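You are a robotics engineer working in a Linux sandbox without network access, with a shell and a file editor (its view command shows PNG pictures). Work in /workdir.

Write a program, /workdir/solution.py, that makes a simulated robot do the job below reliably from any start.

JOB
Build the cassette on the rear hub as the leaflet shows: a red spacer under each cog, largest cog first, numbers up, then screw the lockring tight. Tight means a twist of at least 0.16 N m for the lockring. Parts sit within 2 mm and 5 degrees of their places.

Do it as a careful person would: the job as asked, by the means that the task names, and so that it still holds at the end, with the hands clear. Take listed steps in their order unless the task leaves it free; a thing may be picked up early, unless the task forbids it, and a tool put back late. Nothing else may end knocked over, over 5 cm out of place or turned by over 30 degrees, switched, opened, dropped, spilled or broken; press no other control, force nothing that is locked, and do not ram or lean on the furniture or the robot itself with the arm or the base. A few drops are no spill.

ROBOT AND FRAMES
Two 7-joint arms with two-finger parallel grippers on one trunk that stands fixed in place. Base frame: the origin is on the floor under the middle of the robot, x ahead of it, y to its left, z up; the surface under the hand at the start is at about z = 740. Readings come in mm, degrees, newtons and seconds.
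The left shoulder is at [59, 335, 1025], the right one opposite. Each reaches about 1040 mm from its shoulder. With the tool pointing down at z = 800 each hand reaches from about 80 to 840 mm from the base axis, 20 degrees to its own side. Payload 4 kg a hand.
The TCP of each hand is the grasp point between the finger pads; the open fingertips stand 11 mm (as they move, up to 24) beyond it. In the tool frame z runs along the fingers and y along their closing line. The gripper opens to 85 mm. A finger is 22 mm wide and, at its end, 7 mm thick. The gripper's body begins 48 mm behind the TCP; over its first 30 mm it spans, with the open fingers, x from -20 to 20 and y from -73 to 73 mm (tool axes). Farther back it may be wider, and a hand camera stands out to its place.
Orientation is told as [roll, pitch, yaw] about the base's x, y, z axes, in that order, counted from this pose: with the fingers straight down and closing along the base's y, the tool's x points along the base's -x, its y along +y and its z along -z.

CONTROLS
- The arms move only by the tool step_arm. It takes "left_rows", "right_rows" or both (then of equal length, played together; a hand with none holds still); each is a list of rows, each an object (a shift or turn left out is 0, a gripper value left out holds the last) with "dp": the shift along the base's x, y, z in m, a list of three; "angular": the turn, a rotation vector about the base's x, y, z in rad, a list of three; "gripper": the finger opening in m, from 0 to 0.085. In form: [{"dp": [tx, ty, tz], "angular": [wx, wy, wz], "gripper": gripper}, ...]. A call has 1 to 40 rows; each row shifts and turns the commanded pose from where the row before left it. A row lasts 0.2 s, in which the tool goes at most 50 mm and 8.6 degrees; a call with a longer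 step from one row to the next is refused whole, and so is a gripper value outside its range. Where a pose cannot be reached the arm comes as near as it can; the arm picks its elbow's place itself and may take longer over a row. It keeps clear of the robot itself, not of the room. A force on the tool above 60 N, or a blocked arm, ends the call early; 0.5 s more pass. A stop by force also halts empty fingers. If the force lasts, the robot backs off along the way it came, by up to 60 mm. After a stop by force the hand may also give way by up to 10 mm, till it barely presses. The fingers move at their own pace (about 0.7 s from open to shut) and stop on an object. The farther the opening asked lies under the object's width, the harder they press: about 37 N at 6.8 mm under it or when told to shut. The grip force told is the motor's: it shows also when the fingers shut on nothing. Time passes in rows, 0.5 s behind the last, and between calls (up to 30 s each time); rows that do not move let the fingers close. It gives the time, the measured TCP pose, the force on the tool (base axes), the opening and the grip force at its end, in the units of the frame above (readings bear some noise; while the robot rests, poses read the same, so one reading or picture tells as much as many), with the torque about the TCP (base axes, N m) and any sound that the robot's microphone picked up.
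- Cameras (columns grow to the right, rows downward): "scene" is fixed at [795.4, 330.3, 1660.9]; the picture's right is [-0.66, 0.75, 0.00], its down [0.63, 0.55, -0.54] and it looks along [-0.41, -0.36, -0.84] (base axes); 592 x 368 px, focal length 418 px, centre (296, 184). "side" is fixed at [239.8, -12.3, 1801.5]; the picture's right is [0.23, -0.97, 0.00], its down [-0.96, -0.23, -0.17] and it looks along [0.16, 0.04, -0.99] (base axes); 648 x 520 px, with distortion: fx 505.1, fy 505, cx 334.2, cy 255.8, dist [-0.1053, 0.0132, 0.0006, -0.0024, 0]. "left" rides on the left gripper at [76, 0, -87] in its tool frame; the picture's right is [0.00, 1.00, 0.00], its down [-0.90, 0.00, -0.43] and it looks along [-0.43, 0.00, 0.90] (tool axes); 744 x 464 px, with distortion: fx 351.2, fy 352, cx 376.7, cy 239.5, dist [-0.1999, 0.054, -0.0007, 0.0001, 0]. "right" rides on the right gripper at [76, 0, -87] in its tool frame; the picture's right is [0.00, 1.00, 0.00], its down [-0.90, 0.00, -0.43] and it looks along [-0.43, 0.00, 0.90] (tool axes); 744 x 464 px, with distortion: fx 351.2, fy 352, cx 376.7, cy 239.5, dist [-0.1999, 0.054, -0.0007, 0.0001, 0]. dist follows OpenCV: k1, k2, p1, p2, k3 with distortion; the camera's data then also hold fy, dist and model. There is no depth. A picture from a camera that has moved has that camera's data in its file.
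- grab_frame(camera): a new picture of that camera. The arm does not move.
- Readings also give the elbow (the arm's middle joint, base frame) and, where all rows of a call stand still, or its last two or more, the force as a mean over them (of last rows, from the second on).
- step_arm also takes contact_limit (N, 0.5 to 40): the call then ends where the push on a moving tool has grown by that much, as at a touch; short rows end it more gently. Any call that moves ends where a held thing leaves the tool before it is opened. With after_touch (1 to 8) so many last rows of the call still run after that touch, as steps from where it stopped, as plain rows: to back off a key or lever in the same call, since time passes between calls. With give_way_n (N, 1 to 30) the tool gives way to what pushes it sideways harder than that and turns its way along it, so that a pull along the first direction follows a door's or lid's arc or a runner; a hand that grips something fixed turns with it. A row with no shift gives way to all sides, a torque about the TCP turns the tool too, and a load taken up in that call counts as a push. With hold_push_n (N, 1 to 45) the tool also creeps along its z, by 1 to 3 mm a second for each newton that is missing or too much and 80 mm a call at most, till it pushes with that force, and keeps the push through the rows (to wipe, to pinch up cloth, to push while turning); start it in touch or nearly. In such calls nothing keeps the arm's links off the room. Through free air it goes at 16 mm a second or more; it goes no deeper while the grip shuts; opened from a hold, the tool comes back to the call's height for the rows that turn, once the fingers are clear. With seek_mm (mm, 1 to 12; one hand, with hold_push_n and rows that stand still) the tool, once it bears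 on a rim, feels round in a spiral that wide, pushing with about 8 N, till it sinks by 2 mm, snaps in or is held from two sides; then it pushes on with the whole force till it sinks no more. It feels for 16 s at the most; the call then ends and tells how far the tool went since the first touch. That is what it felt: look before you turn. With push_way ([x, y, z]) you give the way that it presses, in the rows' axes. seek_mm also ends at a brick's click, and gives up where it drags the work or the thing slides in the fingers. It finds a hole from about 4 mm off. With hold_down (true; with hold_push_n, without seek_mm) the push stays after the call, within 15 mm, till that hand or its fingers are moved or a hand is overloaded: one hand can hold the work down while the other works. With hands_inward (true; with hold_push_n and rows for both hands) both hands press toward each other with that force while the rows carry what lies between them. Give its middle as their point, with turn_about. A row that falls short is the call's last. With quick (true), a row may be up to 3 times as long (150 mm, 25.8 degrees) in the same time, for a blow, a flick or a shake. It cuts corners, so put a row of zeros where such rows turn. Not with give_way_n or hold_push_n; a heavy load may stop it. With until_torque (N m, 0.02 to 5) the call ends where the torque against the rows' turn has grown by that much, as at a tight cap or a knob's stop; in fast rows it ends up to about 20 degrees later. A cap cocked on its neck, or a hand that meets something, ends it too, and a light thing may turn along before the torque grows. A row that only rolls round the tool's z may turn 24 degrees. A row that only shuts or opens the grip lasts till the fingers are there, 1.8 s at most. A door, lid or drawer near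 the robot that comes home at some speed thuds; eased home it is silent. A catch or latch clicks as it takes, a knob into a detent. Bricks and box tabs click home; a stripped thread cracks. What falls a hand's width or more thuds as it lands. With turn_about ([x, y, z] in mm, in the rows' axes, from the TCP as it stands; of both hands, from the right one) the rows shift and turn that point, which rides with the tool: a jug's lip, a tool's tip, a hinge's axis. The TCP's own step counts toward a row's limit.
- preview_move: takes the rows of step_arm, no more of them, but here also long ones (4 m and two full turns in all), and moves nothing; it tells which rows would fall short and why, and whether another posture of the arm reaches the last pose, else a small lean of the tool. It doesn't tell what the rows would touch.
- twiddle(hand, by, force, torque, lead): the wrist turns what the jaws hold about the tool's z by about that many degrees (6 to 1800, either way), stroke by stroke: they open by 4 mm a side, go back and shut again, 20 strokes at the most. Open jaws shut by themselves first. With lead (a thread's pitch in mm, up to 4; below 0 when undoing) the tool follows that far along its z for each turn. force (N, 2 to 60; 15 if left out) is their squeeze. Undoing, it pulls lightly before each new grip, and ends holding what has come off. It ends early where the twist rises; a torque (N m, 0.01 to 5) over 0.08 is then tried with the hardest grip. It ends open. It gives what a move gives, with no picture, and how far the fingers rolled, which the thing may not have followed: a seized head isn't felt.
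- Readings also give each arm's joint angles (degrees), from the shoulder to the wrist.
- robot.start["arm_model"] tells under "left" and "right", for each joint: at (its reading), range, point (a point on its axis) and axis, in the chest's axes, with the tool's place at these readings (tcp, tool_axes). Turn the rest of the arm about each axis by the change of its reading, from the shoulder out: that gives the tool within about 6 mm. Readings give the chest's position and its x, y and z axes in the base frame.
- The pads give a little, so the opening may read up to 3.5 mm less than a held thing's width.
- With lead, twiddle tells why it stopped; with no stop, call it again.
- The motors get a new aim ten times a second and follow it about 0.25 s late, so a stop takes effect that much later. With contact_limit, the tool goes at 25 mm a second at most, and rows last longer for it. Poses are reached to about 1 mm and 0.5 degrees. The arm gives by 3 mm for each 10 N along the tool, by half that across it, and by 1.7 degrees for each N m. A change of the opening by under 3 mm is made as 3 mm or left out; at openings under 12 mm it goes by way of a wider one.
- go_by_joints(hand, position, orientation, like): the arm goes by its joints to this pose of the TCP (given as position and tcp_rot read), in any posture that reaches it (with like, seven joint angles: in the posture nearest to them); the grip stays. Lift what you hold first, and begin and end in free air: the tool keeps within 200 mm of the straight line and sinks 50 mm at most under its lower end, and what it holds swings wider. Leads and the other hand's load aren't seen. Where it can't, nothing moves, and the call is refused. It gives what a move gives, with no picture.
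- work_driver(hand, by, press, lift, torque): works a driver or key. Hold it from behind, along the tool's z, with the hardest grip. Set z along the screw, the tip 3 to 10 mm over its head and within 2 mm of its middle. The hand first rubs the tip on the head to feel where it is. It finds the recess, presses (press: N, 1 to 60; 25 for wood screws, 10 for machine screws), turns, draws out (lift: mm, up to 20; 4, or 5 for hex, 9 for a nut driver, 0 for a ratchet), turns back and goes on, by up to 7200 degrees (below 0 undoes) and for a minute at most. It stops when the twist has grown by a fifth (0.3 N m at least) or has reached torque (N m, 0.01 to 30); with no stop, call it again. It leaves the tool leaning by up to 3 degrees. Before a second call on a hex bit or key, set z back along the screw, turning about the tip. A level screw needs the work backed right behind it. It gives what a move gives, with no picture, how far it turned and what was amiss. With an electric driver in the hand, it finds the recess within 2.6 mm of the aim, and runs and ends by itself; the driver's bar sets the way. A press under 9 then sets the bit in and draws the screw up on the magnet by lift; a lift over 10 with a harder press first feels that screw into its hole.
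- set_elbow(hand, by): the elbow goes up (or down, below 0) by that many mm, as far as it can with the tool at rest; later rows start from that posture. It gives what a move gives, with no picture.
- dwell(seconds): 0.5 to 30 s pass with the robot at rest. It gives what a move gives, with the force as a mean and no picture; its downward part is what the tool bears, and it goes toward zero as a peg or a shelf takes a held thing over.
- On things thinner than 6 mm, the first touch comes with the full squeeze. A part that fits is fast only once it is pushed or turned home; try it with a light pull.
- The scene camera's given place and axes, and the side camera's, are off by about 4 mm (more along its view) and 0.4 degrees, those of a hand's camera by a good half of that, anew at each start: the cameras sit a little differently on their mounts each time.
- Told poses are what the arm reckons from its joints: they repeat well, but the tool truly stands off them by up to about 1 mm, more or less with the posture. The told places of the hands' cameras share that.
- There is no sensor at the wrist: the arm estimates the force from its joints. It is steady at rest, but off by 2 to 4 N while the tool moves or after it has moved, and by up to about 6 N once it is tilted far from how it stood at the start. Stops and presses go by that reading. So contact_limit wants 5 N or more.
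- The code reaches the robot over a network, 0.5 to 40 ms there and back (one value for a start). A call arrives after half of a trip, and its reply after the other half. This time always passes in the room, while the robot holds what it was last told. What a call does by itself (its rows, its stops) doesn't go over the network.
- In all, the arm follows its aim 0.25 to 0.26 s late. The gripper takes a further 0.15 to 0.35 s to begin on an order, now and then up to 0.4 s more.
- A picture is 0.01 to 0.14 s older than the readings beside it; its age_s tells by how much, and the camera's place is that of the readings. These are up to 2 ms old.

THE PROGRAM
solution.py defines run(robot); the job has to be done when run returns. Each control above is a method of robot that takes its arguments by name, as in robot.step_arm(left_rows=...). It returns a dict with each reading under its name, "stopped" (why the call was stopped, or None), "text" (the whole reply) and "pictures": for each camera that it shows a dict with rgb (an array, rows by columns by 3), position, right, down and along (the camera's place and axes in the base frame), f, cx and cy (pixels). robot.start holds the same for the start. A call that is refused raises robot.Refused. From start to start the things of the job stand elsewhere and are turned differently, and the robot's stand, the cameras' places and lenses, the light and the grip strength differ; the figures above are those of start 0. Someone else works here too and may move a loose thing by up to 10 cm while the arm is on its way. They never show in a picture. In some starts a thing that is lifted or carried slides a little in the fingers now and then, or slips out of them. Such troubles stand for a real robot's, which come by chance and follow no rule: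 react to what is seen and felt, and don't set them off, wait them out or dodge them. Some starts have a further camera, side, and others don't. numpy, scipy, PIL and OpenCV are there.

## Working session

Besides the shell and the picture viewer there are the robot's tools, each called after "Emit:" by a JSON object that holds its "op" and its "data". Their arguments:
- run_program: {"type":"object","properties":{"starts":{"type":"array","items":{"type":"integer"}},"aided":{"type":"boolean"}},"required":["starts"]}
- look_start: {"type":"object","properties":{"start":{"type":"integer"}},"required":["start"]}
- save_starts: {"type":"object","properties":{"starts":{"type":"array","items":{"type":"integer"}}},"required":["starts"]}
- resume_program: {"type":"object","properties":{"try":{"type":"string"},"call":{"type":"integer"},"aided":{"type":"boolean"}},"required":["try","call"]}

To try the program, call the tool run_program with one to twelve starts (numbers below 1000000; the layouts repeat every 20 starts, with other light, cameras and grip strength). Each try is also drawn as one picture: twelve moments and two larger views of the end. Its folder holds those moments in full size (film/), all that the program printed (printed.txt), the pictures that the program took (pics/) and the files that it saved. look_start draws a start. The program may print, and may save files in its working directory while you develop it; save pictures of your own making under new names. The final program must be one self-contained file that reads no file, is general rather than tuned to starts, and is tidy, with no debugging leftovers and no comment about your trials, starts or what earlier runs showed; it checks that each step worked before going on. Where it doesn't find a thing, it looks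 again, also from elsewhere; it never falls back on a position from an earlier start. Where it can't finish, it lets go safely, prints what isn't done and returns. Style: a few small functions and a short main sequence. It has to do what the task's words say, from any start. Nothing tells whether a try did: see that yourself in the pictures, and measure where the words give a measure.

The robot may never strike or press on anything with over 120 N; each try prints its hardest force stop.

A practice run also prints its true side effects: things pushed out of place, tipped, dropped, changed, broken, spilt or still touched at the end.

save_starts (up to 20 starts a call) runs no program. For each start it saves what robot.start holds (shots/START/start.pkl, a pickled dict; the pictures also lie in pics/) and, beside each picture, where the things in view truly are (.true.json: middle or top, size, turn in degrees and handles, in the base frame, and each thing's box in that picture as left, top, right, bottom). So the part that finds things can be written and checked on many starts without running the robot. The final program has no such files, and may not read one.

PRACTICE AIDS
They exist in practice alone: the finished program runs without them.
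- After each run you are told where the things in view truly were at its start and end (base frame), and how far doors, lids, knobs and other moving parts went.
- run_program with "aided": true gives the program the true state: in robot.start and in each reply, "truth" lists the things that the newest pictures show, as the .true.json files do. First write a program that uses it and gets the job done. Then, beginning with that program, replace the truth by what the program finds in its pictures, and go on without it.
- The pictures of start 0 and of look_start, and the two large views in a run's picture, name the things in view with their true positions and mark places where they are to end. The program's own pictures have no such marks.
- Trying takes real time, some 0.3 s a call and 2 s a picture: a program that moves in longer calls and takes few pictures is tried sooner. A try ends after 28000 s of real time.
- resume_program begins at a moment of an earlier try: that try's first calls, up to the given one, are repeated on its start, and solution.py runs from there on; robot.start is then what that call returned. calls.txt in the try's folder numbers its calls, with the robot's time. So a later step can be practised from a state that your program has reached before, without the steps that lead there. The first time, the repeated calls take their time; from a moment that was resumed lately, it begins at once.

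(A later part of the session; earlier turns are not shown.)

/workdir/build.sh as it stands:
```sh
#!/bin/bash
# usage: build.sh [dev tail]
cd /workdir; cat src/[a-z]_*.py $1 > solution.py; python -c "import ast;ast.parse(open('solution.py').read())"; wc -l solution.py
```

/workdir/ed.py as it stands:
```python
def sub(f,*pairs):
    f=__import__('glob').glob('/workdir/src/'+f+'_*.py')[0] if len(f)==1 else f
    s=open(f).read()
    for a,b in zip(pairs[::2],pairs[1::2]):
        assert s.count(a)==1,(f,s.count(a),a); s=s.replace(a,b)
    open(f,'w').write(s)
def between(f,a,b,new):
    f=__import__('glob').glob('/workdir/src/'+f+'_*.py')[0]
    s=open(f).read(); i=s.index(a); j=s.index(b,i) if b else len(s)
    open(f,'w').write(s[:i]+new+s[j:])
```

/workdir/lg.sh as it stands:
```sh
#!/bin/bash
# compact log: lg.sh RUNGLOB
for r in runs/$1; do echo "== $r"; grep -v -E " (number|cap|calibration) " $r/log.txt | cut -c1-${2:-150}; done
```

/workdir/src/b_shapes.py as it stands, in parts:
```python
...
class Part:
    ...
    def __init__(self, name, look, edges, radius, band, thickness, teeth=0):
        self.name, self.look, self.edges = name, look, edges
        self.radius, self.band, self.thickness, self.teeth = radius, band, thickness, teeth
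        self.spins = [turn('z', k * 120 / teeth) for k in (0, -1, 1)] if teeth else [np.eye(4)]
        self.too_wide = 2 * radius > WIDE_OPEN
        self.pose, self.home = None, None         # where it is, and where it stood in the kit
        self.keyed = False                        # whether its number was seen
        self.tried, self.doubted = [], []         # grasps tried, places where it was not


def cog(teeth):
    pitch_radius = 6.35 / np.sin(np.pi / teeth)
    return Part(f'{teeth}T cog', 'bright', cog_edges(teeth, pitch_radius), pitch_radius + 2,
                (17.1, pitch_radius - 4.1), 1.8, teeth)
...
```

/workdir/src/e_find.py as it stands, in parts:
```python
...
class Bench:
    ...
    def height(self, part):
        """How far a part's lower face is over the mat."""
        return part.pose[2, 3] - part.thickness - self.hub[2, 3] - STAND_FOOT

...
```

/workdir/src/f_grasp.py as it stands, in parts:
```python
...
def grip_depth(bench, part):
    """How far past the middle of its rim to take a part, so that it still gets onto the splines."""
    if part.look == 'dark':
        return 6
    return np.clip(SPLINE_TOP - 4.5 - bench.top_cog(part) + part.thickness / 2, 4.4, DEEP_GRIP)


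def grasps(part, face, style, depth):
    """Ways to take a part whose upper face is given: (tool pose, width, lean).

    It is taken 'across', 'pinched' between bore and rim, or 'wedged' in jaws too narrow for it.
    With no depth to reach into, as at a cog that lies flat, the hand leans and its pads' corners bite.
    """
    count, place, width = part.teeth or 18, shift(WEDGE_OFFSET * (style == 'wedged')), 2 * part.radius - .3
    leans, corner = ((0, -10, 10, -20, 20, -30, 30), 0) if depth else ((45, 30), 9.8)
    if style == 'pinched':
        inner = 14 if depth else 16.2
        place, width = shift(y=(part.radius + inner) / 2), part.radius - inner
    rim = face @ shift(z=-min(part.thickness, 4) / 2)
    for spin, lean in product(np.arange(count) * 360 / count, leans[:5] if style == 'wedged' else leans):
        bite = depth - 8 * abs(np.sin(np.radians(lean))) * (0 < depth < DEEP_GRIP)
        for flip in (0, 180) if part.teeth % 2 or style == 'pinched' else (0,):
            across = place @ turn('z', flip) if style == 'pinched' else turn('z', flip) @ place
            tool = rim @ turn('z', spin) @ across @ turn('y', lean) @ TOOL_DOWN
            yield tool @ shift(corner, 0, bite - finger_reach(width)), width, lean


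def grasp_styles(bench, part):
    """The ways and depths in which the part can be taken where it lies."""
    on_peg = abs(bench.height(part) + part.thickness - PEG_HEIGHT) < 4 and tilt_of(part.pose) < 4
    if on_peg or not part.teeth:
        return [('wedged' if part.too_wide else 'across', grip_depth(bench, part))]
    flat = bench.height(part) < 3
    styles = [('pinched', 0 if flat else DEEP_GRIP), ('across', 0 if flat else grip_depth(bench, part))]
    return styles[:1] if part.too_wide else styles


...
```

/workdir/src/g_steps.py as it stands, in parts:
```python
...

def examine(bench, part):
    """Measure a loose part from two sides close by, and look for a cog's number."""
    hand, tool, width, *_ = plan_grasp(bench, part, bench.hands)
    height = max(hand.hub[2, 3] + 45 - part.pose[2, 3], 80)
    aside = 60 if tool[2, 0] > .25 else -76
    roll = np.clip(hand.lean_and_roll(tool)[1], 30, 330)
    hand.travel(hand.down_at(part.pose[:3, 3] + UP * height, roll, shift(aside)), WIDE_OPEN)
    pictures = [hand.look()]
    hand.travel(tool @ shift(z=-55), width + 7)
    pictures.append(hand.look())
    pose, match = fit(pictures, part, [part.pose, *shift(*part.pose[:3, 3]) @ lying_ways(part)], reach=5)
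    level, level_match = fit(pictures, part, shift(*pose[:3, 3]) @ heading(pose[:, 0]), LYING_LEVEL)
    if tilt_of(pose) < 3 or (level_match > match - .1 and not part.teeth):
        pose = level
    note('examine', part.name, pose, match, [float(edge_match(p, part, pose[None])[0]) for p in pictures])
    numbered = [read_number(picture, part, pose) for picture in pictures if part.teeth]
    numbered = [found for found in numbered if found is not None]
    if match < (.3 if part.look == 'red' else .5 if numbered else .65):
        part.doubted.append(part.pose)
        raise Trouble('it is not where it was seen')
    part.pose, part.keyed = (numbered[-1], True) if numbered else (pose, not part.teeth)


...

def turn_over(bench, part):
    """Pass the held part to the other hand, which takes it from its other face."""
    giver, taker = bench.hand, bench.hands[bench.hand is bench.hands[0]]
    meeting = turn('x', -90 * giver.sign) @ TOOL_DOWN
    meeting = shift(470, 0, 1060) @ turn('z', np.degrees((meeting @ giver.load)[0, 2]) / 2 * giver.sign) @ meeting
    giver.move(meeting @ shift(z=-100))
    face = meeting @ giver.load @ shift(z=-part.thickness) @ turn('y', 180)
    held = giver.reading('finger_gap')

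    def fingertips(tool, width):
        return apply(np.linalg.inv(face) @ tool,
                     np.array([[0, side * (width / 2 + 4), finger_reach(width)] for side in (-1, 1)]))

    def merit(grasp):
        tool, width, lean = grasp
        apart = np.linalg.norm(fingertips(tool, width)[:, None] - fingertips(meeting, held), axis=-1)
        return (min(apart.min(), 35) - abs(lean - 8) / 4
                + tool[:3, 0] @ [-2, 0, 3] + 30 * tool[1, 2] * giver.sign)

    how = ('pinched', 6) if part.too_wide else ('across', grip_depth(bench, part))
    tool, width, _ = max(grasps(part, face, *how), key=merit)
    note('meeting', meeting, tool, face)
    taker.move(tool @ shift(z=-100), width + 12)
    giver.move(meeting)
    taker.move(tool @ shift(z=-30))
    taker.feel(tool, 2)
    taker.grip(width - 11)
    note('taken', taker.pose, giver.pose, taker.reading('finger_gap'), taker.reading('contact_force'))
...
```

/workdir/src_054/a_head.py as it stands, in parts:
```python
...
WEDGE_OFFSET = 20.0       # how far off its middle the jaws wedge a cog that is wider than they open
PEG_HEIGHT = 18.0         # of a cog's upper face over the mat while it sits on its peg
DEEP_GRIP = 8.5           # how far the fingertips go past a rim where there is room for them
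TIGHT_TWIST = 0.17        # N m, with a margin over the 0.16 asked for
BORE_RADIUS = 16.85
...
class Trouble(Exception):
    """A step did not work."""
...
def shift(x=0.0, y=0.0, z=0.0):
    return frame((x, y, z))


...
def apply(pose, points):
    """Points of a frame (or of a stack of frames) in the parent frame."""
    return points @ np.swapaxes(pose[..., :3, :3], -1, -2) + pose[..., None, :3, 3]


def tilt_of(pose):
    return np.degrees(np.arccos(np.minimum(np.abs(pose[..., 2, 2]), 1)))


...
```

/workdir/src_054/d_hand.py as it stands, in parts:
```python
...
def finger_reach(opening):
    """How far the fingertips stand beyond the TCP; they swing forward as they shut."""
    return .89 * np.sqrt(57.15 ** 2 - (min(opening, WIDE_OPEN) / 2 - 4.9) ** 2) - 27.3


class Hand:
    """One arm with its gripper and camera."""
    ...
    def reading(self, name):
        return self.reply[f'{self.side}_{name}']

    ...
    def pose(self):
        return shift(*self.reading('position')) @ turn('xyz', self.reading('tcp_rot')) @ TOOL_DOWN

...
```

```bash
cd /workdir && cat > e.py <<'E'
from ed import *
sub('f', "inner = 14 if depth else 16.2", "inner = 13 if depth else 16.2",
 "    on_peg = abs(bench.height(part) + part.thickness - PEG_HEIGHT) < 4 and tilt_of(part.pose) < 4\n    if on_peg or not part.teeth:",
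 "    if part.is_home or not part.teeth:",
 "('pinched', 0 if flat else DEEP_GRIP)", "('pinched', 0 if flat else SHALLOW_GRIP)",
 "part.thickness / 2, 4.4, DEEP_GRIP)", "part.thickness / 2, SHALLOW_GRIP, DEEP_GRIP)")
sub('a', "PEG_HEIGHT = 18.0         # of a cog's upper face over the mat while it sits on its peg\n", "",
 "DEEP_GRIP = 8.5           # how far the fingertips go past a rim where there is room for them\n",
 "SHALLOW_GRIP, DEEP_GRIP = 4.4, 8.5      # how far the fingertips go past the middle of a rim\n")
sub('b', "# grasps tried, places where it was not\n", """# grasps tried, places where it was not

    @property
    def is_home(self):
        return np.linalg.norm((self.pose - self.home)[:3, 3]) < 9
""")
sub('g', "('pinched', 6)", "('pinched', SHALLOW_GRIP)",
 "    examine(bench, part)\n    hand, tool", "    examine(bench, part)\n    if part.is_home and not part.tried:\n        part.home = shift(*part.pose[:3, 3])\n    hand, tool",
 "                turn_over(bench, part)\n", "                turn_over(bench, part)\n                firm = not part.too_wide\n",
 """        return apply(np.linalg.inv(face) @ tool,
                     np.array([[0, side * (width / 2 + 4), finger_reach(width)] for side in (-1, 1)]))""",
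 """        return apply(tool, np.array(list(product((-9, 9), (-width / 2 - 4, width / 2 + 4), [finger_reach(width)]))))""")
E
python e.py; cat > xdrop.py <<'E'

import random
_pick, _play = pick, Hand.play
DROP = {'rows': None}; DONE = set()
def pick(bench, part):
    DROP['rows'] = None
    if part.name not in DONE:
        DONE.add(part.name); rnd = random.Random(str(bench.robot.start['left_position']) + part.name + SALT)
        if rnd.random() < (.4 if part.teeth else .0): DROP['rows'] = rnd.randint(4, 26)
    return _pick(bench, part)
def play(self, rows, **options):
    if self.load is not None and DROP['rows'] is not None and not options:
        if len(rows) > DROP['rows']:
            gap = self.reading('finger_gap')
            rows = [dict(r) for r in rows[:DROP['rows'] + 3]]; rows[DROP['rows']]['gripper'] = (min(85, gap + 5) if gap < 85.5 else 30) / 1000
            DROP['rows'] = None; self.load = None; _play(self, rows + [{}] * 6)
            raise Trouble('DROPPED at %s' % np.round((self.pose - self.hub)[:3, 3]))
        DROP['rows'] -= len(rows)
    return _play(self, rows, **options)
Hand.play = play
SALT = 'a'
def tighten(bench): pass
E
cat dev.py xdrop.py > tail.py; ./build.sh tail.py
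```

```text
1179 solution.py
```

Emit:
{"op": "run_program", "data": {"starts": [300,302,304,307,310,316], "aided": true}}

```text
start 300: the program ran to its end; ended at 1100 s after 753 calls; force stops 0; side effects: none; picture: runs/059_start300/film.png
truly, at the start (base frame, mm): cassette spacer middle [374.0, 207.0, 755.0], turned -90.0 degrees; twenty-one-tooth cog middle [570.0, 186.0, 761.0], turned -90.0 degrees; cassette spacer middle [374.0, 138.0, 755.0], turned -90.0 degrees; nineteen-tooth cog middle [635.0, 90.0, 761.0], turned -90.0 degrees; cassette spacer middle [374.0, 69.0, 755.0], turned -90.0 degrees; seventeen-tooth cog middle [635.0, -88.0, 761.0], turned -90.0 degrees; cassette spacer middle [374.0, 0.0, 755.0], turned -90.0 degrees; sixteen-tooth cog middle [568.0, -190.0, 761.0], turned -90.0 degrees; cassette spacer middle [374.0, -69.0, 755.0], turned -90.0 degrees; fifteen-tooth cog middle [458.0, 198.0, 761.0], turned -90.0 degrees; cassette spacer middle [374.0, -138.0, 755.0], turned -90.0 degrees; fourteen-tooth cog middle [462.0, 103.0, 761.0], turned -90.0 degrees; cassette spacer middle [374.0, -207.0, 755.0], turned -90.0 degrees; thirteen-tooth cog middle [462.0, -103.0, 761.0], turned -90.0 degrees; cassette spacer middle [442.0, 0.0, 755.0], turned -90.0 degrees; twelve-tooth cog middle [458.0, -198.0, 761.0], turned -90.0 degrees
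truly, at the end (base frame, mm): cassette spacer middle [525.0, 0.0, 862.0], turned -91.0 degrees; twenty-one-tooth cog middle [525.0, 0.0, 856.0], turned -89.0 degrees; cassette spacer middle [525.0, 0.0, 871.0], turned -87.0 degrees; nineteen-tooth cog middle [525.0, 0.0, 860.0], turned -91.0 degrees; cassette spacer middle [525.0, 0.0, 880.0], turned -86.0 degrees; seventeen-tooth cog middle [525.0, 0.0, 864.0], turned -90.0 degrees; cassette spacer middle [525.0, 0.0, 884.0], turned -90.0 degrees; sixteen-tooth cog middle [525.0, 0.0, 869.0], turned -91.0 degrees; cassette spacer middle [525.0, 0.0, 875.0], turned -91.0 degrees; fifteen-tooth cog middle [525.0, 0.0, 873.0], turned -90.0 degrees; cassette spacer middle [525.0, 0.0, 867.0], turned -91.0 degrees; fourteen-tooth cog middle [525.0, 0.0, 878.0], turned -90.0 degrees; cassette spacer middle [525.0, 0.0, 858.0], turned -90.0 degrees; thirteen-tooth cog middle [525.0, 0.0, 882.0], turned -91.0 degrees; cassette spacer middle [525.0, 0.0, 853.0], turned -90.0 degrees; twelve-tooth cog middle [525.0, 1.0, 887.0], turned -90.0 degrees
  357 16T cog: DROPPED at [  44. -190.   45.]
  460 16T cog: the grasp missed
  794 12T cog: DROPPED at [ 1.  0. 42.]
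  821 12T cog: it slipped out of the fingers
  854 12T cog: it slipped out of the fingers
  887 12T cog: it slipped out of the fingers
  920 12T cog: it slipped out of the fingers
 1094 The cassette is built and the lockring is tight.
sim 1100 s, real 1055 s, 133 pictures {'step_arm': 818, 'grab_frame': 136, 'go_by_joints': 12, 'preview_move': 12}

start 302: the program ran to its end; ended at 800 s after 567 calls; force stops 0; side effects: none; picture: runs/059_start302/film.png
truly, at the start (base frame, mm): cassette spacer middle [474.0, 257.0, 755.0], turned -90.0 degrees; twenty-one-tooth cog middle [670.0, 236.0, 761.0], turned -90.0 degrees; cassette spacer middle [474.0, 188.0, 755.0], turned -90.0 degrees; nineteen-tooth cog middle [735.0, 140.0, 761.0], turned -90.0 degrees; cassette spacer middle [474.0, 119.0, 755.0], turned -90.0 degrees; seventeen-tooth cog middle [735.0, -38.0, 761.0], turned -90.0 degrees; cassette spacer middle [474.0, 50.0, 755.0], turned -90.0 degrees; sixteen-tooth cog middle [668.0, -140.0, 761.0], turned -90.0 degrees; cassette spacer middle [474.0, -19.0, 755.0], turned -90.0 degrees; fifteen-tooth cog middle [558.0, 248.0, 761.0], turned -90.0 degrees; cassette spacer middle [474.0, -88.0, 755.0], turned -90.0 degrees; fourteen-tooth cog middle [562.0, 153.0, 761.0], turned -90.0 degrees; cassette spacer middle [474.0, -157.0, 755.0], turned -90.0 degrees; thirteen-tooth cog middle [562.0, -53.0, 761.0], turned -90.0 degrees; cassette spacer middle [541.0, 51.0, 755.0], turned -91.0 degrees; twelve-tooth cog middle [558.0, -148.0, 761.0], turned -90.0 degrees
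truly, at the end (base frame, mm): cassette spacer middle [625.0, 50.0, 862.0], turned -90.0 degrees; twenty-one-tooth cog middle [625.0, 51.0, 856.0], turned -90.0 degrees; cassette spacer middle [625.0, 50.0, 871.0], turned -92.0 degrees; nineteen-tooth cog middle [625.0, 51.0, 860.0], turned -91.0 degrees; cassette spacer middle [625.0, 50.0, 880.0], turned -90.0 degrees; seventeen-tooth cog middle [625.0, 51.0, 864.0], turned -91.0 degrees; cassette spacer middle [625.0, 50.0, 884.0], turned -90.0 degrees; sixteen-tooth cog middle [625.0, 50.0, 869.0], turned -90.0 degrees; cassette spacer middle [625.0, 50.0, 875.0], turned -88.0 degrees; fifteen-tooth cog middle [625.0, 51.0, 873.0], turned -90.0 degrees; cassette spacer middle [625.0, 50.0, 867.0], turned -89.0 degrees; fourteen-tooth cog middle [625.0, 51.0, 878.0], turned -90.0 degrees; cassette spacer middle [625.0, 50.0, 858.0], turned -89.0 degrees; thirteen-tooth cog middle [625.0, 50.0, 882.0], turned -91.0 degrees; cassette spacer middle [625.0, 50.0, 853.0], turned -91.0 degrees; twelve-tooth cog middle [625.0, 50.0, 887.0], turned -90.0 degrees
  218 19T cog: DROPPED at [ 0. -0. 45.]
  639 13T cog: it is not where it was seen
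  794 The cassette is built and the lockring is tight.
sim 800 s, real 795 s, 96 pictures {'step_arm': 634, 'go_by_joints': 7, 'grab_frame': 100, 'preview_move': 13}

start 304: the program ran to its end; ended at 467 s after 297 calls; force stops 0; side effects: none; picture: runs/059_start304/film.png
truly, at the start (base frame, mm): cassette spacer middle [274.0, 157.0, 755.0], turned -90.0 degrees; twenty-one-tooth cog middle [470.0, 136.0, 761.0], turned -90.0 degrees; cassette spacer middle [274.0, 88.0, 755.0], turned -90.0 degrees; nineteen-tooth cog middle [535.0, 40.0, 761.0], turned -90.0 degrees; cassette spacer middle [274.0, 19.0, 755.0], turned -90.0 degrees; seventeen-tooth cog middle [535.0, -138.0, 761.0], turned -90.0 degrees; cassette spacer middle [274.0, -50.0, 755.0], turned -90.0 degrees; sixteen-tooth cog middle [468.0, -240.0, 761.0], turned -90.0 degrees; cassette spacer middle [274.0, -119.0, 755.0], turned -90.0 degrees; fifteen-tooth cog middle [358.0, 148.0, 761.0], turned -90.0 degrees; cassette spacer middle [274.0, -188.0, 755.0], turned -90.0 degrees; fourteen-tooth cog middle [363.0, 53.0, 761.0], turned -91.0 degrees; cassette spacer middle [274.0, -257.0, 755.0], turned -90.0 degrees; thirteen-tooth cog middle [362.0, -153.0, 761.0], turned -90.0 degrees; cassette spacer middle [342.0, -50.0, 755.0], turned -90.0 degrees; twelve-tooth cog middle [358.0, -248.0, 761.0], turned -90.0 degrees
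truly, at the end (base frame, mm): cassette spacer middle [274.0, 157.0, 755.0], turned -90.0 degrees; twenty-one-tooth cog middle [336.0, -56.0, 755.0], turned -74.0 degrees; cassette spacer middle [274.0, 88.0, 755.0], turned -90.0 degrees; nineteen-tooth cog middle [535.0, 40.0, 761.0], turned -90.0 degrees; cassette spacer middle [274.0, 19.0, 755.0], turned -90.0 degrees; seventeen-tooth cog middle [535.0, -138.0, 761.0], turned -90.0 degrees; cassette spacer middle [274.0, -50.0, 755.0], turned -90.0 degrees; sixteen-tooth cog middle [468.0, -240.0, 761.0], turned -90.0 degrees; cassette spacer middle [274.0, -119.0, 755.0], turned -90.0 degrees; fifteen-tooth cog middle [358.0, 148.0, 761.0], turned -90.0 degrees; cassette spacer middle [274.0, -188.0, 755.0], turned -90.0 degrees; fourteen-tooth cog middle [363.0, 53.0, 761.0], turned -91.0 degrees; cassette spacer middle [274.0, -257.0, 755.0], turned -90.0 degrees; thirteen-tooth cog middle [362.0, -153.0, 761.0], turned -90.0 degrees; cassette spacer middle [425.0, -50.0, 853.0], turned -90.0 degrees; twelve-tooth cog middle [358.0, -248.0, 761.0], turned -90.0 degrees
  145 21T cog: DROPPED at [20.  5. 31.]
  168 21T cog: the grasp missed
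  197 21T cog: the grasp missed
  232 21T cog: the grasp missed
  258 21T cog: the grasp missed
  290 21T cog: the grasp missed
  315 21T cog: the grasp missed
  340 21T cog: the grasp missed
  373 21T cog: the grasp missed
  402 21T cog: the grasp missed
  428 21T cog: the grasp missed
  455 21T cog: the grasp missed
  462 Not done, as the 21T cog could not be put on: 21T cog, spacer 2, 19T cog, spacer 3, 17T cog, spacer 4, 16T cog, spacer 5, 15T cog, spacer 6, 14T cog, spacer 7, 13T cog, spacer 8, 12T cog, lockring, tightening.
sim 467 s, real 347 s, 65 pictures {'step_arm': 205, 'grab_frame': 69, 'go_by_joints': 3, 'preview_move': 6}

start 307: the program ran to its end; ended at 263 s after 129 calls; force stops 0; side effects: cog on the floor; picture: runs/059_start307/film.png
truly, at the start (base frame, mm): cassette spacer middle [374.0, 307.0, 755.0], turned -90.0 degrees; twenty-one-tooth cog middle [570.0, 286.0, 761.0], turned -90.0 degrees; cassette spacer middle [374.0, 238.0, 755.0], turned -90.0 degrees; nineteen-tooth cog middle [635.0, 190.0, 761.0], turned -90.0 degrees; cassette spacer middle [374.0, 169.0, 755.0], turned -90.0 degrees; seventeen-tooth cog middle [635.0, 12.0, 761.0], turned -90.0 degrees; cassette spacer middle [374.0, 100.0, 755.0], turned -90.0 degrees; sixteen-tooth cog middle [568.0, -90.0, 761.0], turned -90.0 degrees; cassette spacer middle [374.0, 31.0, 755.0], turned -90.0 degrees; fifteen-tooth cog middle [458.0, 298.0, 761.0], turned -90.0 degrees; cassette spacer middle [374.0, -38.0, 755.0], turned -90.0 degrees; fourteen-tooth cog middle [462.0, 203.0, 761.0], turned -90.0 degrees; cassette spacer middle [374.0, -107.0, 755.0], turned -90.0 degrees; thirteen-tooth cog middle [462.0, -3.0, 761.0], turned -90.0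 degrees; cassette spacer middle [442.0, 100.0, 755.0], turned -90.0 degrees; twelve-tooth cog middle [458.0, -98.0, 761.0], turned -90.0 degrees
truly, at the end (base frame, mm): cassette spacer middle [374.0, 307.0, 755.0], turned -90.0 degrees; twenty-one-tooth cog middle [246.0, -113.0, 26.0], turned 67.0 degrees; cassette spacer middle [374.0, 238.0, 755.0], turned -90.0 degrees; nineteen-tooth cog middle [635.0, 190.0, 761.0], turned -90.0 degrees; cassette spacer middle [374.0, 169.0, 755.0], turned -90.0 degrees; seventeen-tooth cog middle [635.0, 12.0, 761.0], turned -90.0 degrees; cassette spacer middle [374.0, 100.0, 755.0], turned -90.0 degrees; sixteen-tooth cog middle [568.0, -90.0, 761.0], turned -90.0 degrees; cassette spacer middle [374.0, 32.0, 755.0], turned -90.0 degrees; fifteen-tooth cog middle [458.0, 298.0, 761.0], turned -90.0 degrees; cassette spacer middle [350.0, -21.0, 751.0], turned 14.0 degrees; fourteen-tooth cog middle [462.0, 203.0, 761.0], turned -90.0 degrees; cassette spacer middle [374.0, -107.0, 755.0], turned -90.0 degrees; thirteen-tooth cog middle [462.0, -3.0, 761.0], turned -90.0 degrees; cassette spacer middle [525.0, 100.0, 853.0], turned -89.0 degrees; twelve-tooth cog middle [458.0, -98.0, 761.0], turned -90.0 degrees
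  139 21T cog: DROPPED at [18. 10. 44.]
  256 Not done, as not found: 21T cog: 21T cog, spacer 2, 19T cog, spacer 3, 17T cog, spacer 4, 16T cog, spacer 5, 15T cog, spacer 6, 14T cog, spacer 7, 13T cog, spacer 8, 12T cog, lockring, tightening.
sim 263 s, real 236 s, 32 pictures {'step_arm': 117, 'go_by_joints': 11, 'grab_frame': 40, 'preview_move': 6}

start 310: the program ran to its end; ended at 403 s after 197 calls; force stops 0; side effects: pawl tipped; pawl was pushed out of place; snap ring was pushed out of place; picture: runs/059_start310/film.png
truly, at the start (base frame, mm): cassette spacer middle [474.0, 157.0, 755.0], turned -90.0 degrees; twenty-one-tooth cog middle [670.0, 136.0, 761.0], turned -90.0 degrees; cassette spacer middle [474.0, 88.0, 755.0], turned -90.0 degrees; nineteen-tooth cog middle [735.0, 40.0, 761.0], turned -90.0 degrees; cassette spacer middle [474.0, 19.0, 755.0], turned -90.0 degrees; seventeen-tooth cog middle [735.0, -138.0, 761.0], turned -90.0 degrees; cassette spacer middle [474.0, -50.0, 755.0], turned -90.0 degrees; sixteen-tooth cog middle [668.0, -240.0, 761.0], turned -90.0 degrees; cassette spacer middle [474.0, -119.0, 755.0], turned -90.0 degrees; fifteen-tooth cog middle [558.0, 148.0, 761.0], turned -90.0 degrees; cassette spacer middle [474.0, -188.0, 755.0], turned -90.0 degrees; fourteen-tooth cog middle [562.0, 53.0, 761.0], turned -90.0 degrees; cassette spacer middle [474.0, -257.0, 755.0], turned -90.0 degrees; thirteen-tooth cog middle [562.0, -153.0, 761.0], turned -90.0 degrees; cassette spacer middle [542.0, -50.0, 755.0], turned -90.0 degrees; twelve-tooth cog middle [558.0, -248.0, 761.0], turned -90.0 degrees
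truly, at the end (base frame, mm): cassette spacer middle [474.0, 158.0, 755.0], turned -90.0 degrees; twenty-one-tooth cog middle [420.0, 236.0, 743.0], turned 3.0 degrees; cassette spacer middle [474.0, 88.0, 755.0], turned -90.0 degrees; nineteen-tooth cog middle [734.0, 40.0, 761.0], turned -92.0 degrees; cassette spacer middle [474.0, 19.0, 755.0], turned -90.0 degrees; seventeen-tooth cog middle [735.0, -138.0, 761.0], turned -90.0 degrees; cassette spacer middle [474.0, -50.0, 755.0], turned -90.0 degrees; sixteen-tooth cog middle [668.0, -240.0, 761.0], turned -90.0 degrees; cassette spacer middle [474.0, -119.0, 755.0], turned -90.0 degrees; fifteen-tooth cog middle [558.0, 156.0, 761.0], turned -91.0 degrees; cassette spacer middle [474.0, -188.0, 755.0], turned -90.0 degrees; fourteen-tooth cog middle [562.0, 53.0, 761.0], turned -90.0 degrees; cassette spacer middle [474.0, -257.0, 755.0], turned -90.0 degrees; thirteen-tooth cog middle [562.0, -153.0, 761.0], turned -90.0 degrees; cassette spacer middle [625.0, -50.0, 853.0], turned -90.0 degrees; twelve-tooth cog middle [558.0, -248.0, 761.0], turned -90.0 degrees
  156 21T cog: DROPPED at [ 55. 202.  45.]
  189 21T cog: it slipped out of the fingers
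  262 21T cog: the left hand fell short of its goal
  396 Not done, as not found: 21T cog: 21T cog, spacer 2, 19T cog, spacer 3, 17T cog, spacer 4, 16T cog, spacer 5, 15T cog, spacer 6, 14T cog, spacer 7, 13T cog, spacer 8, 12T cog, lockring, tightening.
sim 403 s, real 295 s, 40 pictures {'step_arm': 166, 'go_by_joints': 15, 'grab_frame': 46, 'preview_move': 9}

start 316: the program ran to its end; ended at 945 s after 661 calls; force stops 0; side effects: none; picture: runs/059_start316/film.png
truly, at the start (base frame, mm): cassette spacer middle [424.0, 207.0, 755.0], turned -90.0 degrees; twenty-one-tooth cog middle [620.0, 186.0, 761.0], turned -90.0 degrees; cassette spacer middle [424.0, 138.0, 755.0], turned -90.0 degrees; nineteen-tooth cog middle [685.0, 90.0, 761.0], turned -90.0 degrees; cassette spacer middle [424.0, 69.0, 755.0], turned -90.0 degrees; seventeen-tooth cog middle [685.0, -88.0, 761.0], turned -90.0 degrees; cassette spacer middle [424.0, 0.0, 755.0], turned -90.0 degrees; sixteen-tooth cog middle [618.0, -190.0, 761.0], turned -90.0 degrees; cassette spacer middle [424.0, -69.0, 755.0], turned -90.0 degrees; fifteen-tooth cog middle [508.0, 198.0, 761.0], turned -90.0 degrees; cassette spacer middle [424.0, -138.0, 755.0], turned -90.0 degrees; fourteen-tooth cog middle [512.0, 103.0, 761.0], turned -90.0 degrees; cassette spacer middle [424.0, -207.0, 755.0], turned -90.0 degrees; thirteen-tooth cog middle [512.0, -103.0, 761.0], turned -90.0 degrees; cassette spacer middle [492.0, 0.0, 755.0], turned -90.0 degrees; twelve-tooth cog middle [508.0, -198.0, 761.0], turned -90.0 degrees
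truly, at the end (base frame, mm): cassette spacer middle [575.0, 0.0, 862.0], turned -91.0 degrees; twenty-one-tooth cog middle [575.0, 0.0, 856.0], turned -92.0 degrees; cassette spacer middle [575.0, 0.0, 871.0], turned -90.0 degrees; nineteen-tooth cog middle [575.0, 0.0, 860.0], turned -90.0 degrees; cassette spacer middle [575.0, 0.0, 880.0], turned -91.0 degrees; seventeen-tooth cog middle [575.0, 0.0, 864.0], turned -89.0 degrees; cassette spacer middle [575.0, 0.0, 884.0], turned -90.0 degrees; sixteen-tooth cog middle [575.0, 0.0, 869.0], turned -90.0 degrees; cassette spacer middle [575.0, 0.0, 875.0], turned -89.0 degrees; fifteen-tooth cog middle [575.0, 1.0, 873.0], turned -90.0 degrees; cassette spacer middle [575.0, 0.0, 867.0], turned -91.0 degrees; fourteen-tooth cog middle [575.0, 0.0, 878.0], turned -89.0 degrees; cassette spacer middle [575.0, 0.0, 858.0], turned -89.0 degrees; thirteen-tooth cog middle [575.0, 0.0, 882.0], turned -90.0 degrees; cassette spacer middle [575.0, 0.0, 853.0], turned -90.0 degrees; twelve-tooth cog middle [575.0, 0.0, 887.0], turned -90.0 degrees
  399 16T cog: DROPPED at [  28. -119.   45.]
  536 15T cog: DROPPED at [-67. 198. -47.]
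  705 13T cog: DROPPED at [ -64. -104.   45.]
  940 The cassette is built and the lockring is tight.
sim 945 s, real 915 s, 109 pictures {'step_arm': 728, 'grab_frame': 121, 'go_by_joints': 8, 'preview_move': 10}
```

```bash
cd /workdir && ./lg.sh '059_start300' 190 | grep -A32 "12T cog: DROPPED" | grep -v -E " (found|seated) "; ./lg.sh '059_start302' 190 | grep -B4 -A5 "13T cog: it is not"; ./lg.sh '059_start304' 190 | grep -A14 "21T cog: DROPPED" | grep -v -E " (found|seated) ";  ./lg.sh '059_start310' 190 | grep -A24 "21T cog: DROPPED" | grep -v -E " (seated) "
```

```text
  794 p100 ## 12T cog: DROPPED at [ 1.  0. 42.]
  804 p102 plan right [490.0, -69.6, 770.0]/[-0.2, 45.8, -90.8] width 52.77 firm False cost 11.12
  811 p104 examine 12T cog [490.6, -62.2, 747.7]/[-0.0, -0.0, -0.5] 0.74 [0.5036585330963135, 0.9681057333946228] TRUE twelve-to [492.0, -63.0, 745.0] 89.0 180
  811 p104 plan right [490.5, -69.3, 767.8]/[0.0, 45.0, -90.5] width 52.77 firm False cost 11.75
  819 p104 picked [491.6, -69.3, 766.7]/[0.0, 45.0, -90.6] 52.6 [-1.3, -0.1, 2.1]
  821 p104 ## 12T cog: it slipped out of the fingers
  837 p106 plan right [490.6, -73.7, 769.5]/[-0.4, 45.5, -90.4] width 52.77 firm False cost 13.76
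  844 p108 examine 12T cog [491.2, -66.3, 747.8]/[-0.0, 0.0, 0.2] 0.73 [0.474916934967041, 0.9673582911491394] TRUE twelve-to [492.0, -67.0, 745.0] 90.0 180
  844 p108 plan right [491.2, -73.4, 767.9]/[-0.0, 45.0, -89.8] width 52.77 firm False cost 17.42
  852 p108 picked [490.6, -73.9, 766.8]/[-0.0, 45.3, -89.9] 52.3 [-1.7, -0.3, 2.9]
  854 p108 ## 12T cog: it slipped out of the fingers
  865 p110 plan left [486.2, -68.8, 769.9]/[-0.7, 44.9, -151.2] width 52.77 firm False cost 14.31
  877 p112 examine 12T cog [493.1, -67.0, 746.0]/[0.0, 0.0, -0.7] 0.84 [0.671857476234436, 0.9978476762771606] TRUE twelve-to [494.0, -66.0, 745.0] 89.0 180
  877 p112 plan left [486.9, -70.4, 767.4]/[-0.0, 45.0, -150.7] width 52.77 firm False cost 17.95
  884 p112 picked [486.5, -71.0, 767.3]/[0.2, 45.2, -150.6] 52.3 [-2.3, -1.4, 2.2]
  887 p112 ## 12T cog: it slipped out of the fingers
  903 p114 plan right [494.9, -73.6, 770.4]/[-1.1, 45.7, -106.8] width 52.77 firm False cost 13.53
  910 p116 examine 12T cog [497.9, -67.4, 748.9]/[-0.0, 0.0, -15.7] 0.59 [0.21542099118232727, 0.9379093647003174] TRUE twelve-to [499.0, -68.0, 745.0] 104.0 180
  910 p116 plan right [496.0, -74.2, 769.0]/[-0.0, 45.0, -105.7] width 52.77 firm False cost 13.73
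  918 p116 picked [495.7, -74.1, 766.9]/[-0.0, 44.8, -105.9] 52.6 [-1.4, -1.3, 3.8]
  920 p116 ## 12T cog: it slipped out of the fingers
  935 p118 plan right [499.8, -76.5, 769.2]/[-0.3, 45.1, -115.6] width 52.77 firm False cost 15.47
  943 p120 examine 12T cog [503.1, -69.1, 745.7]/[0.0, 0.0, 4.9] 0.61 [0.20004865527153015, 1.0] TRUE twelve-to [504.0, -71.0, 745.0] 95.0 180
  635 p73 seated [0.2, -0.1, 0.1]/[0.9, -0.5, -0.0] 0.7
  635 p73 ## on the hub: spacer 7
  635 p73 plan left [559.9, -52.2, 775.1]/[-0.2, -0.1, 0.2] width 56.77 firm True cost 3.45
  639 p75 examine 13T cog [566.3, -53.1, 754.7]/[7.9, -8.6, 8.3] 0.32 [0.3453706204891205, 0.29992806911468506] TRUE thirteen- [571.0, -51.0, 761.0] -85.0 34
  639 p75 ## 13T cog: it is not where it was seen
  642 p76 seated None 0.41
  644 p77 found 13T cog [569.3, -50.6, 761.4]/[-7.0, 32.9, 1.1] 0.74
  649 p77 plan right [573.0, -51.3, 776.0]/[-9.5, -12.2, -149.8] width 56.77 firm True cost 12.72
  654 p79 examine 13T cog [571.3, -50.0, 762.7]/[-6.5, 32.9, 1.8] 0.96 [0.9850564002990723, 0.936911940574646] TRUE thirteen- [571.0, -51.0, 761.0] -85.0 34
  654 p79 plan right [575.1, -50.8, 777.3]/[-9.9, -12.0, -149.3] width 56.77 firm True cost 12.4
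  145 p20 ## 21T cog: DROPPED at [20.  5. 31.]
  154 p22 plan right [347.9, -36.1, 780.8]/[13.4, -2.2, -36.4] width 31.61 firm False cost 12.25
  159 p24 examine 21T cog [335.6, -55.8, 756.5]/[6.5, -11.5, 14.8] 0.95 [0.996753990650177, 0.9118766784667969] TRUE twenty-on [336.0, -56.0, 755.0] -74.0 167
  159 p24 plan right [341.6, -31.8, 779.3]/[11.8, -5.9, -19.5] width 31.61 firm False cost 12.28
  167 p24 picked [340.9, -32.2, 784.8]/[11.7, -5.9, -19.4] 39.3 [-1.1, -2.6, 1.9]
  168 p24 ## 21T cog: the grasp missed
  182 p26 plan right [348.1, -36.6, 780.6]/[-13.2, 2.2, 143.6] width 31.61 firm False cost 14.11
  190 p28 examine 21T cog [335.4, -55.6, 757.3]/[9.4, -8.6, -2.3] 0.97 [0.9977869391441345, 0.9469033479690552] TRUE twenty-on [336.0, -56.0, 755.0] -74.0 167
  190 p28 plan right [349.1, -35.4, 780.4]/[-12.5, 1.9, 143.9] width 31.61 firm False cost 13.07
  196 p28 picked [349.0, -35.6, 784.6]/[-12.4, 1.7, 144.1] 39.3 [0.2, -1.3, 0.2]
  197 p28 ## 21T cog: the grasp missed
  156 p19 ## 21T cog: DROPPED at [ 55. 202.  45.]
  168 p21 found 21T cog [743.6, 143.0, 748.3]/[0.4, 0.5, 4.4] 0.73
  168 p21 plan left [717.7, 124.9, 770.7]/[0.1, 44.3, 141.6] width 28.41 firm False cost 18.35
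  179 p23 examine 21T cog [745.9, 142.6, 745.5]/[-0.0, 0.0, -13.1] 0.95 [0.9982490539550781, 0.8972632884979248] TRUE twenty-on [747.0, 143.0, 745.0] -155.0 0
  179 p23 plan left [719.7, 124.7, 769.6]/[0.0, 45.0, 141.2] width 28.41 firm False cost 24.4
  188 p23 picked [719.9, 124.5, 769.3]/[0.2, 45.1, 141.0] 25.6 [0.0, -3.0, 3.5]
  189 p23 ## 21T cog: it slipped out of the fingers
  204 p25 found 21T cog [747.9, 147.1, 749.8]/[-0.1, 0.3, 3.3] 0.72
  204 p25 plan left [771.8, 168.3, 771.8]/[0.5, 44.9, 115.0] width 28.41 firm False cost 18.65
  215 p27 examine 21T cog [750.8, 147.3, 745.8]/[0.0, 0.0, 3.1] 0.96 [0.9979819059371948, 0.9223677515983582] TRUE twenty-on [752.0, 147.0, 745.0] -155.0 0
  215 p27 plan left [739.9, 177.1, 769.6]/[-0.0, 45.0, -176.9] width 28.41 firm False cost 23.92
  230 p27 picked [740.0, 176.7, 769.6]/[0.2, 45.2, -176.9] 25.9 [-0.2, -1.6, 1.8]
  234 p27 plan left [667.0, 166.9, 788.4]/[0.2, 45.2, 168.5] width 25.9 firm False cost 3.2
  262 p27 ## 21T cog: the left hand fell short of its goal
  396 p40 ## Not done, as not found: 21T cog: 21T cog, spacer 2, 19T cog, spacer 3, 17T cog, spacer 4, 16T cog, spacer 5, 15T cog, spacer 6, 14T cog, spacer 7, 13T cog, spacer 8, 12T cog, lo
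```

```bash
cd /workdir && awk '$1>=215 && $1<=275' runs/059_start310/joints.txt | sed 's/ right .*E \[[^]]*\]//' | cut -c1-200
```

```text
  215 step_ l [756, 204, 811] J [-25, 68, -41, 68, -10, 38, 84] E [409, 501, 1186] r [498, -432, 1055] J [-16, 19, -4, 81, 1, 79, 140] E [193, -373, 1422] 
  218 step_ l [702, 322, 940] J [-40, 55, -45, 71, -11, 54, 84] E [318, 555, 1270] r [498, -432, 1055] J [-16, 19, -4, 81, 1, 79, 140] E [192, -373, 1422] 
  222 step_ l [569, 168, 941] J [66, 27, 48, 124, -42, -3, 11] E [144, 154, 1398] r [498, -432, 1055] J [-16, 19, -4, 81, 1, 79, 140] E [192, -373, 1422] 
  223 step_ l [708, 176, 800] J [33, 50, 18, 105, -27, -16, -1] E [336, 159, 1293] r [498, -432, 1055] J [-16, 19, -4, 81, 1, 79, 140] E [192, -373, 1422] 
  226 step_ l [741, 177, 774] J [30, 55, 17, 98, -26, -14, -1] E [362, 160, 1264] r [498, -432, 1055] J [-16, 19, -4, 81, 1, 79, 140] E [192, -373, 1422] 
  228 step_ l [740, 177, 768] J [30, 56, 16, 98, -26, -15, -1] E [366, 161, 1260] r [498, -432, 1055] J [-16, 19, -4, 81, 1, 79, 140] E [192, -373, 1422] stopped in row 9 (left hand): the force on the
  230 step_ l [740, 177, 770] J [30, 56, 16, 98, -26, -15, -1] E [366, 163, 1261] r [498, -432, 1055] J [-16, 19, -4, 81, 1, 79, 140] E [192, -373, 1422] 
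  232 step_ l [740, 177, 776] J [30, 55, 16, 98, -26, -14, -1] E [362, 163, 1266] r [498, -432, 1055] J [-16, 19, -4, 81, 1, 79, 140] E [192, -373, 1422] 
  234 step_ l [574, 168, 941] J [65, 27, 47, 123, -37, -4, 6] E [149, 155, 1397] r [498, -432, 1055] J [-16, 19, -4, 81, 1, 79, 140] E [193, -373, 1422] 
  236 step_ l [550, 189, 940] J [32, 18, 14, 131, -14, -13, 5] E [173, 267, 1425] r [498, -432, 1055] J [-16, 19, -4, 81, 1, 79, 140] E [192, -373, 1422] stopped in row 4 (left hand): the held thing l
  244 step_ l [550, 190, 860] J [25, 31, 7, 135, -9, -31, -2] E [260, 241, 1384] r [498, -432, 1055] J [-16, 19, -4, 81, 1, 79, 140] E [192, -373, 1422] 
  253 step_ l [550, 190, 779] J [24, 47, 4, 136, -7, -47, -5] E [343, 212, 1313] r [498, -432, 1055] J [-16, 19, -4, 81, 1, 79, 140] E [192, -373, 1422] 
  254 step_ l [550, 190, 776] J [24, 47, 4, 136, -7, -47, -5] E [346, 211, 1309] r [498, -432, 1055] J [-16, 19, -4, 81, 1, 79, 140] E [192, -373, 1422] stopped in row 5 (left hand): the force on the 
  256 step_ l [551, 191, 777] J [24, 47, 4, 136, -7, -47, -5] E [346, 211, 1309] r [498, -432, 1055] J [-16, 19, -4, 81, 1, 79, 140] E [192, -373, 1422] 
  257 step_ l [550, 189, 786] J [24, 46, 4, 136, -8, -46, -5] E [337, 214, 1319] r [498, -432, 1055] J [-16, 19, -4, 81, 1, 79, 140] E [192, -373, 1422] 
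  261 step_ l [484, 200, 856] J [-24, 72, -86, 145, -56, -91, 64] E [419, 501, 1164] r [498, -432, 1055] J [-16, 19, -4, 81, 1, 79, 140] E [192, -373, 1422] 
  262 step_ l [482, 200, 860] J [-24, 70, -86, 145, -57, -89, 63] E [415, 498, 1176] r [498, -432, 1055] J [-16, 19, -4, 81, 1, 79, 140] E [192, -373, 1422] 
  262 step_ l [480, 201, 864] J [-24, 68, -86, 145, -59, -88, 63] E [409, 499, 1189] r [498, -432, 1055] J [-16, 19, -4, 81, 1, 79, 140] E [192, -373, 1422] 
  263 step_ l [477, 200, 868] J [-24, 66, -86, 145, -60, -86, 62] E [405, 494, 1203] r [498, -432, 1055] J [-16, 19, -4, 81, 1, 79, 140] E [192, -373, 1422] 
  264 step_ l [474, 201, 872] J [-24, 64, -86, 145, -61, -84, 62] E [397, 493, 1217] r [498, -432, 1055] J [-16, 19, -4, 81, 1, 79, 140] E [192, -373, 1422] 
  264 step_ l [469, 201, 881] J [-24, 60, -86, 145, -63, -81, 60] E [384, 490, 1241] r [498, -432, 1055] J [-16, 19, -4, 81, 1, 79, 140] E [192, -373, 1422] 
  267 step_ l [469, 201, 881] J [-25, 60, -86, 145, -63, -81, 60] E [384, 490, 1241] r [627, -51, 940] J [20, 51, -17, 49, 14, 82, 147] E [367, -225, 1292] 
  270 step_ l [469, 201, 881] J [-24, 60, -86, 145, -63, -81, 60] E [384, 490, 1241] r [496, -431, 1056] J [-17, 19, -5, 81, 2, 80, 139] E [192, -375, 1422] 
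  271 step_ l [464, 202, 890] J [-25, 56, -86, 145, -66, -78, 60] E [368, 487, 1266] r [496, -430, 1055] J [-17, 20, -5, 81, 2, 80, 139] E [193, -375, 1422] 
  272 step_ l [457, 203, 899] J [-26, 51, -86, 145, -68, -74, 60] E [346, 482, 1294] r [496, -430, 1055] J [-17, 20, -5, 81, 2, 80, 139] E [192, -375, 1422] 
  272 step_ l [451, 202, 907] J [-27, 47, -86, 145, -70, -70, 59] E [326, 478, 1315] r [496, -430, 1055] J [-17, 20, -5, 81, 2, 80, 139] E [192, -375, 1422] 
  274 step_ l [430, 205, 933] J [-33, 32, -86, 145, -75, -54, 59] E [236, 458, 1385] r [496, -430, 1055] J [-17, 20, -5, 81, 2, 80, 139] E [193, -375, 1422] 
  274 step_ l [422, 206, 942] J [-36, 25, -86, 145, -77, -47, 60] E [194, 443, 1408] r [496, -431, 1055] J [-17, 20, -5, 81, 2, 80, 139] E [192, -375, 1422] 
```

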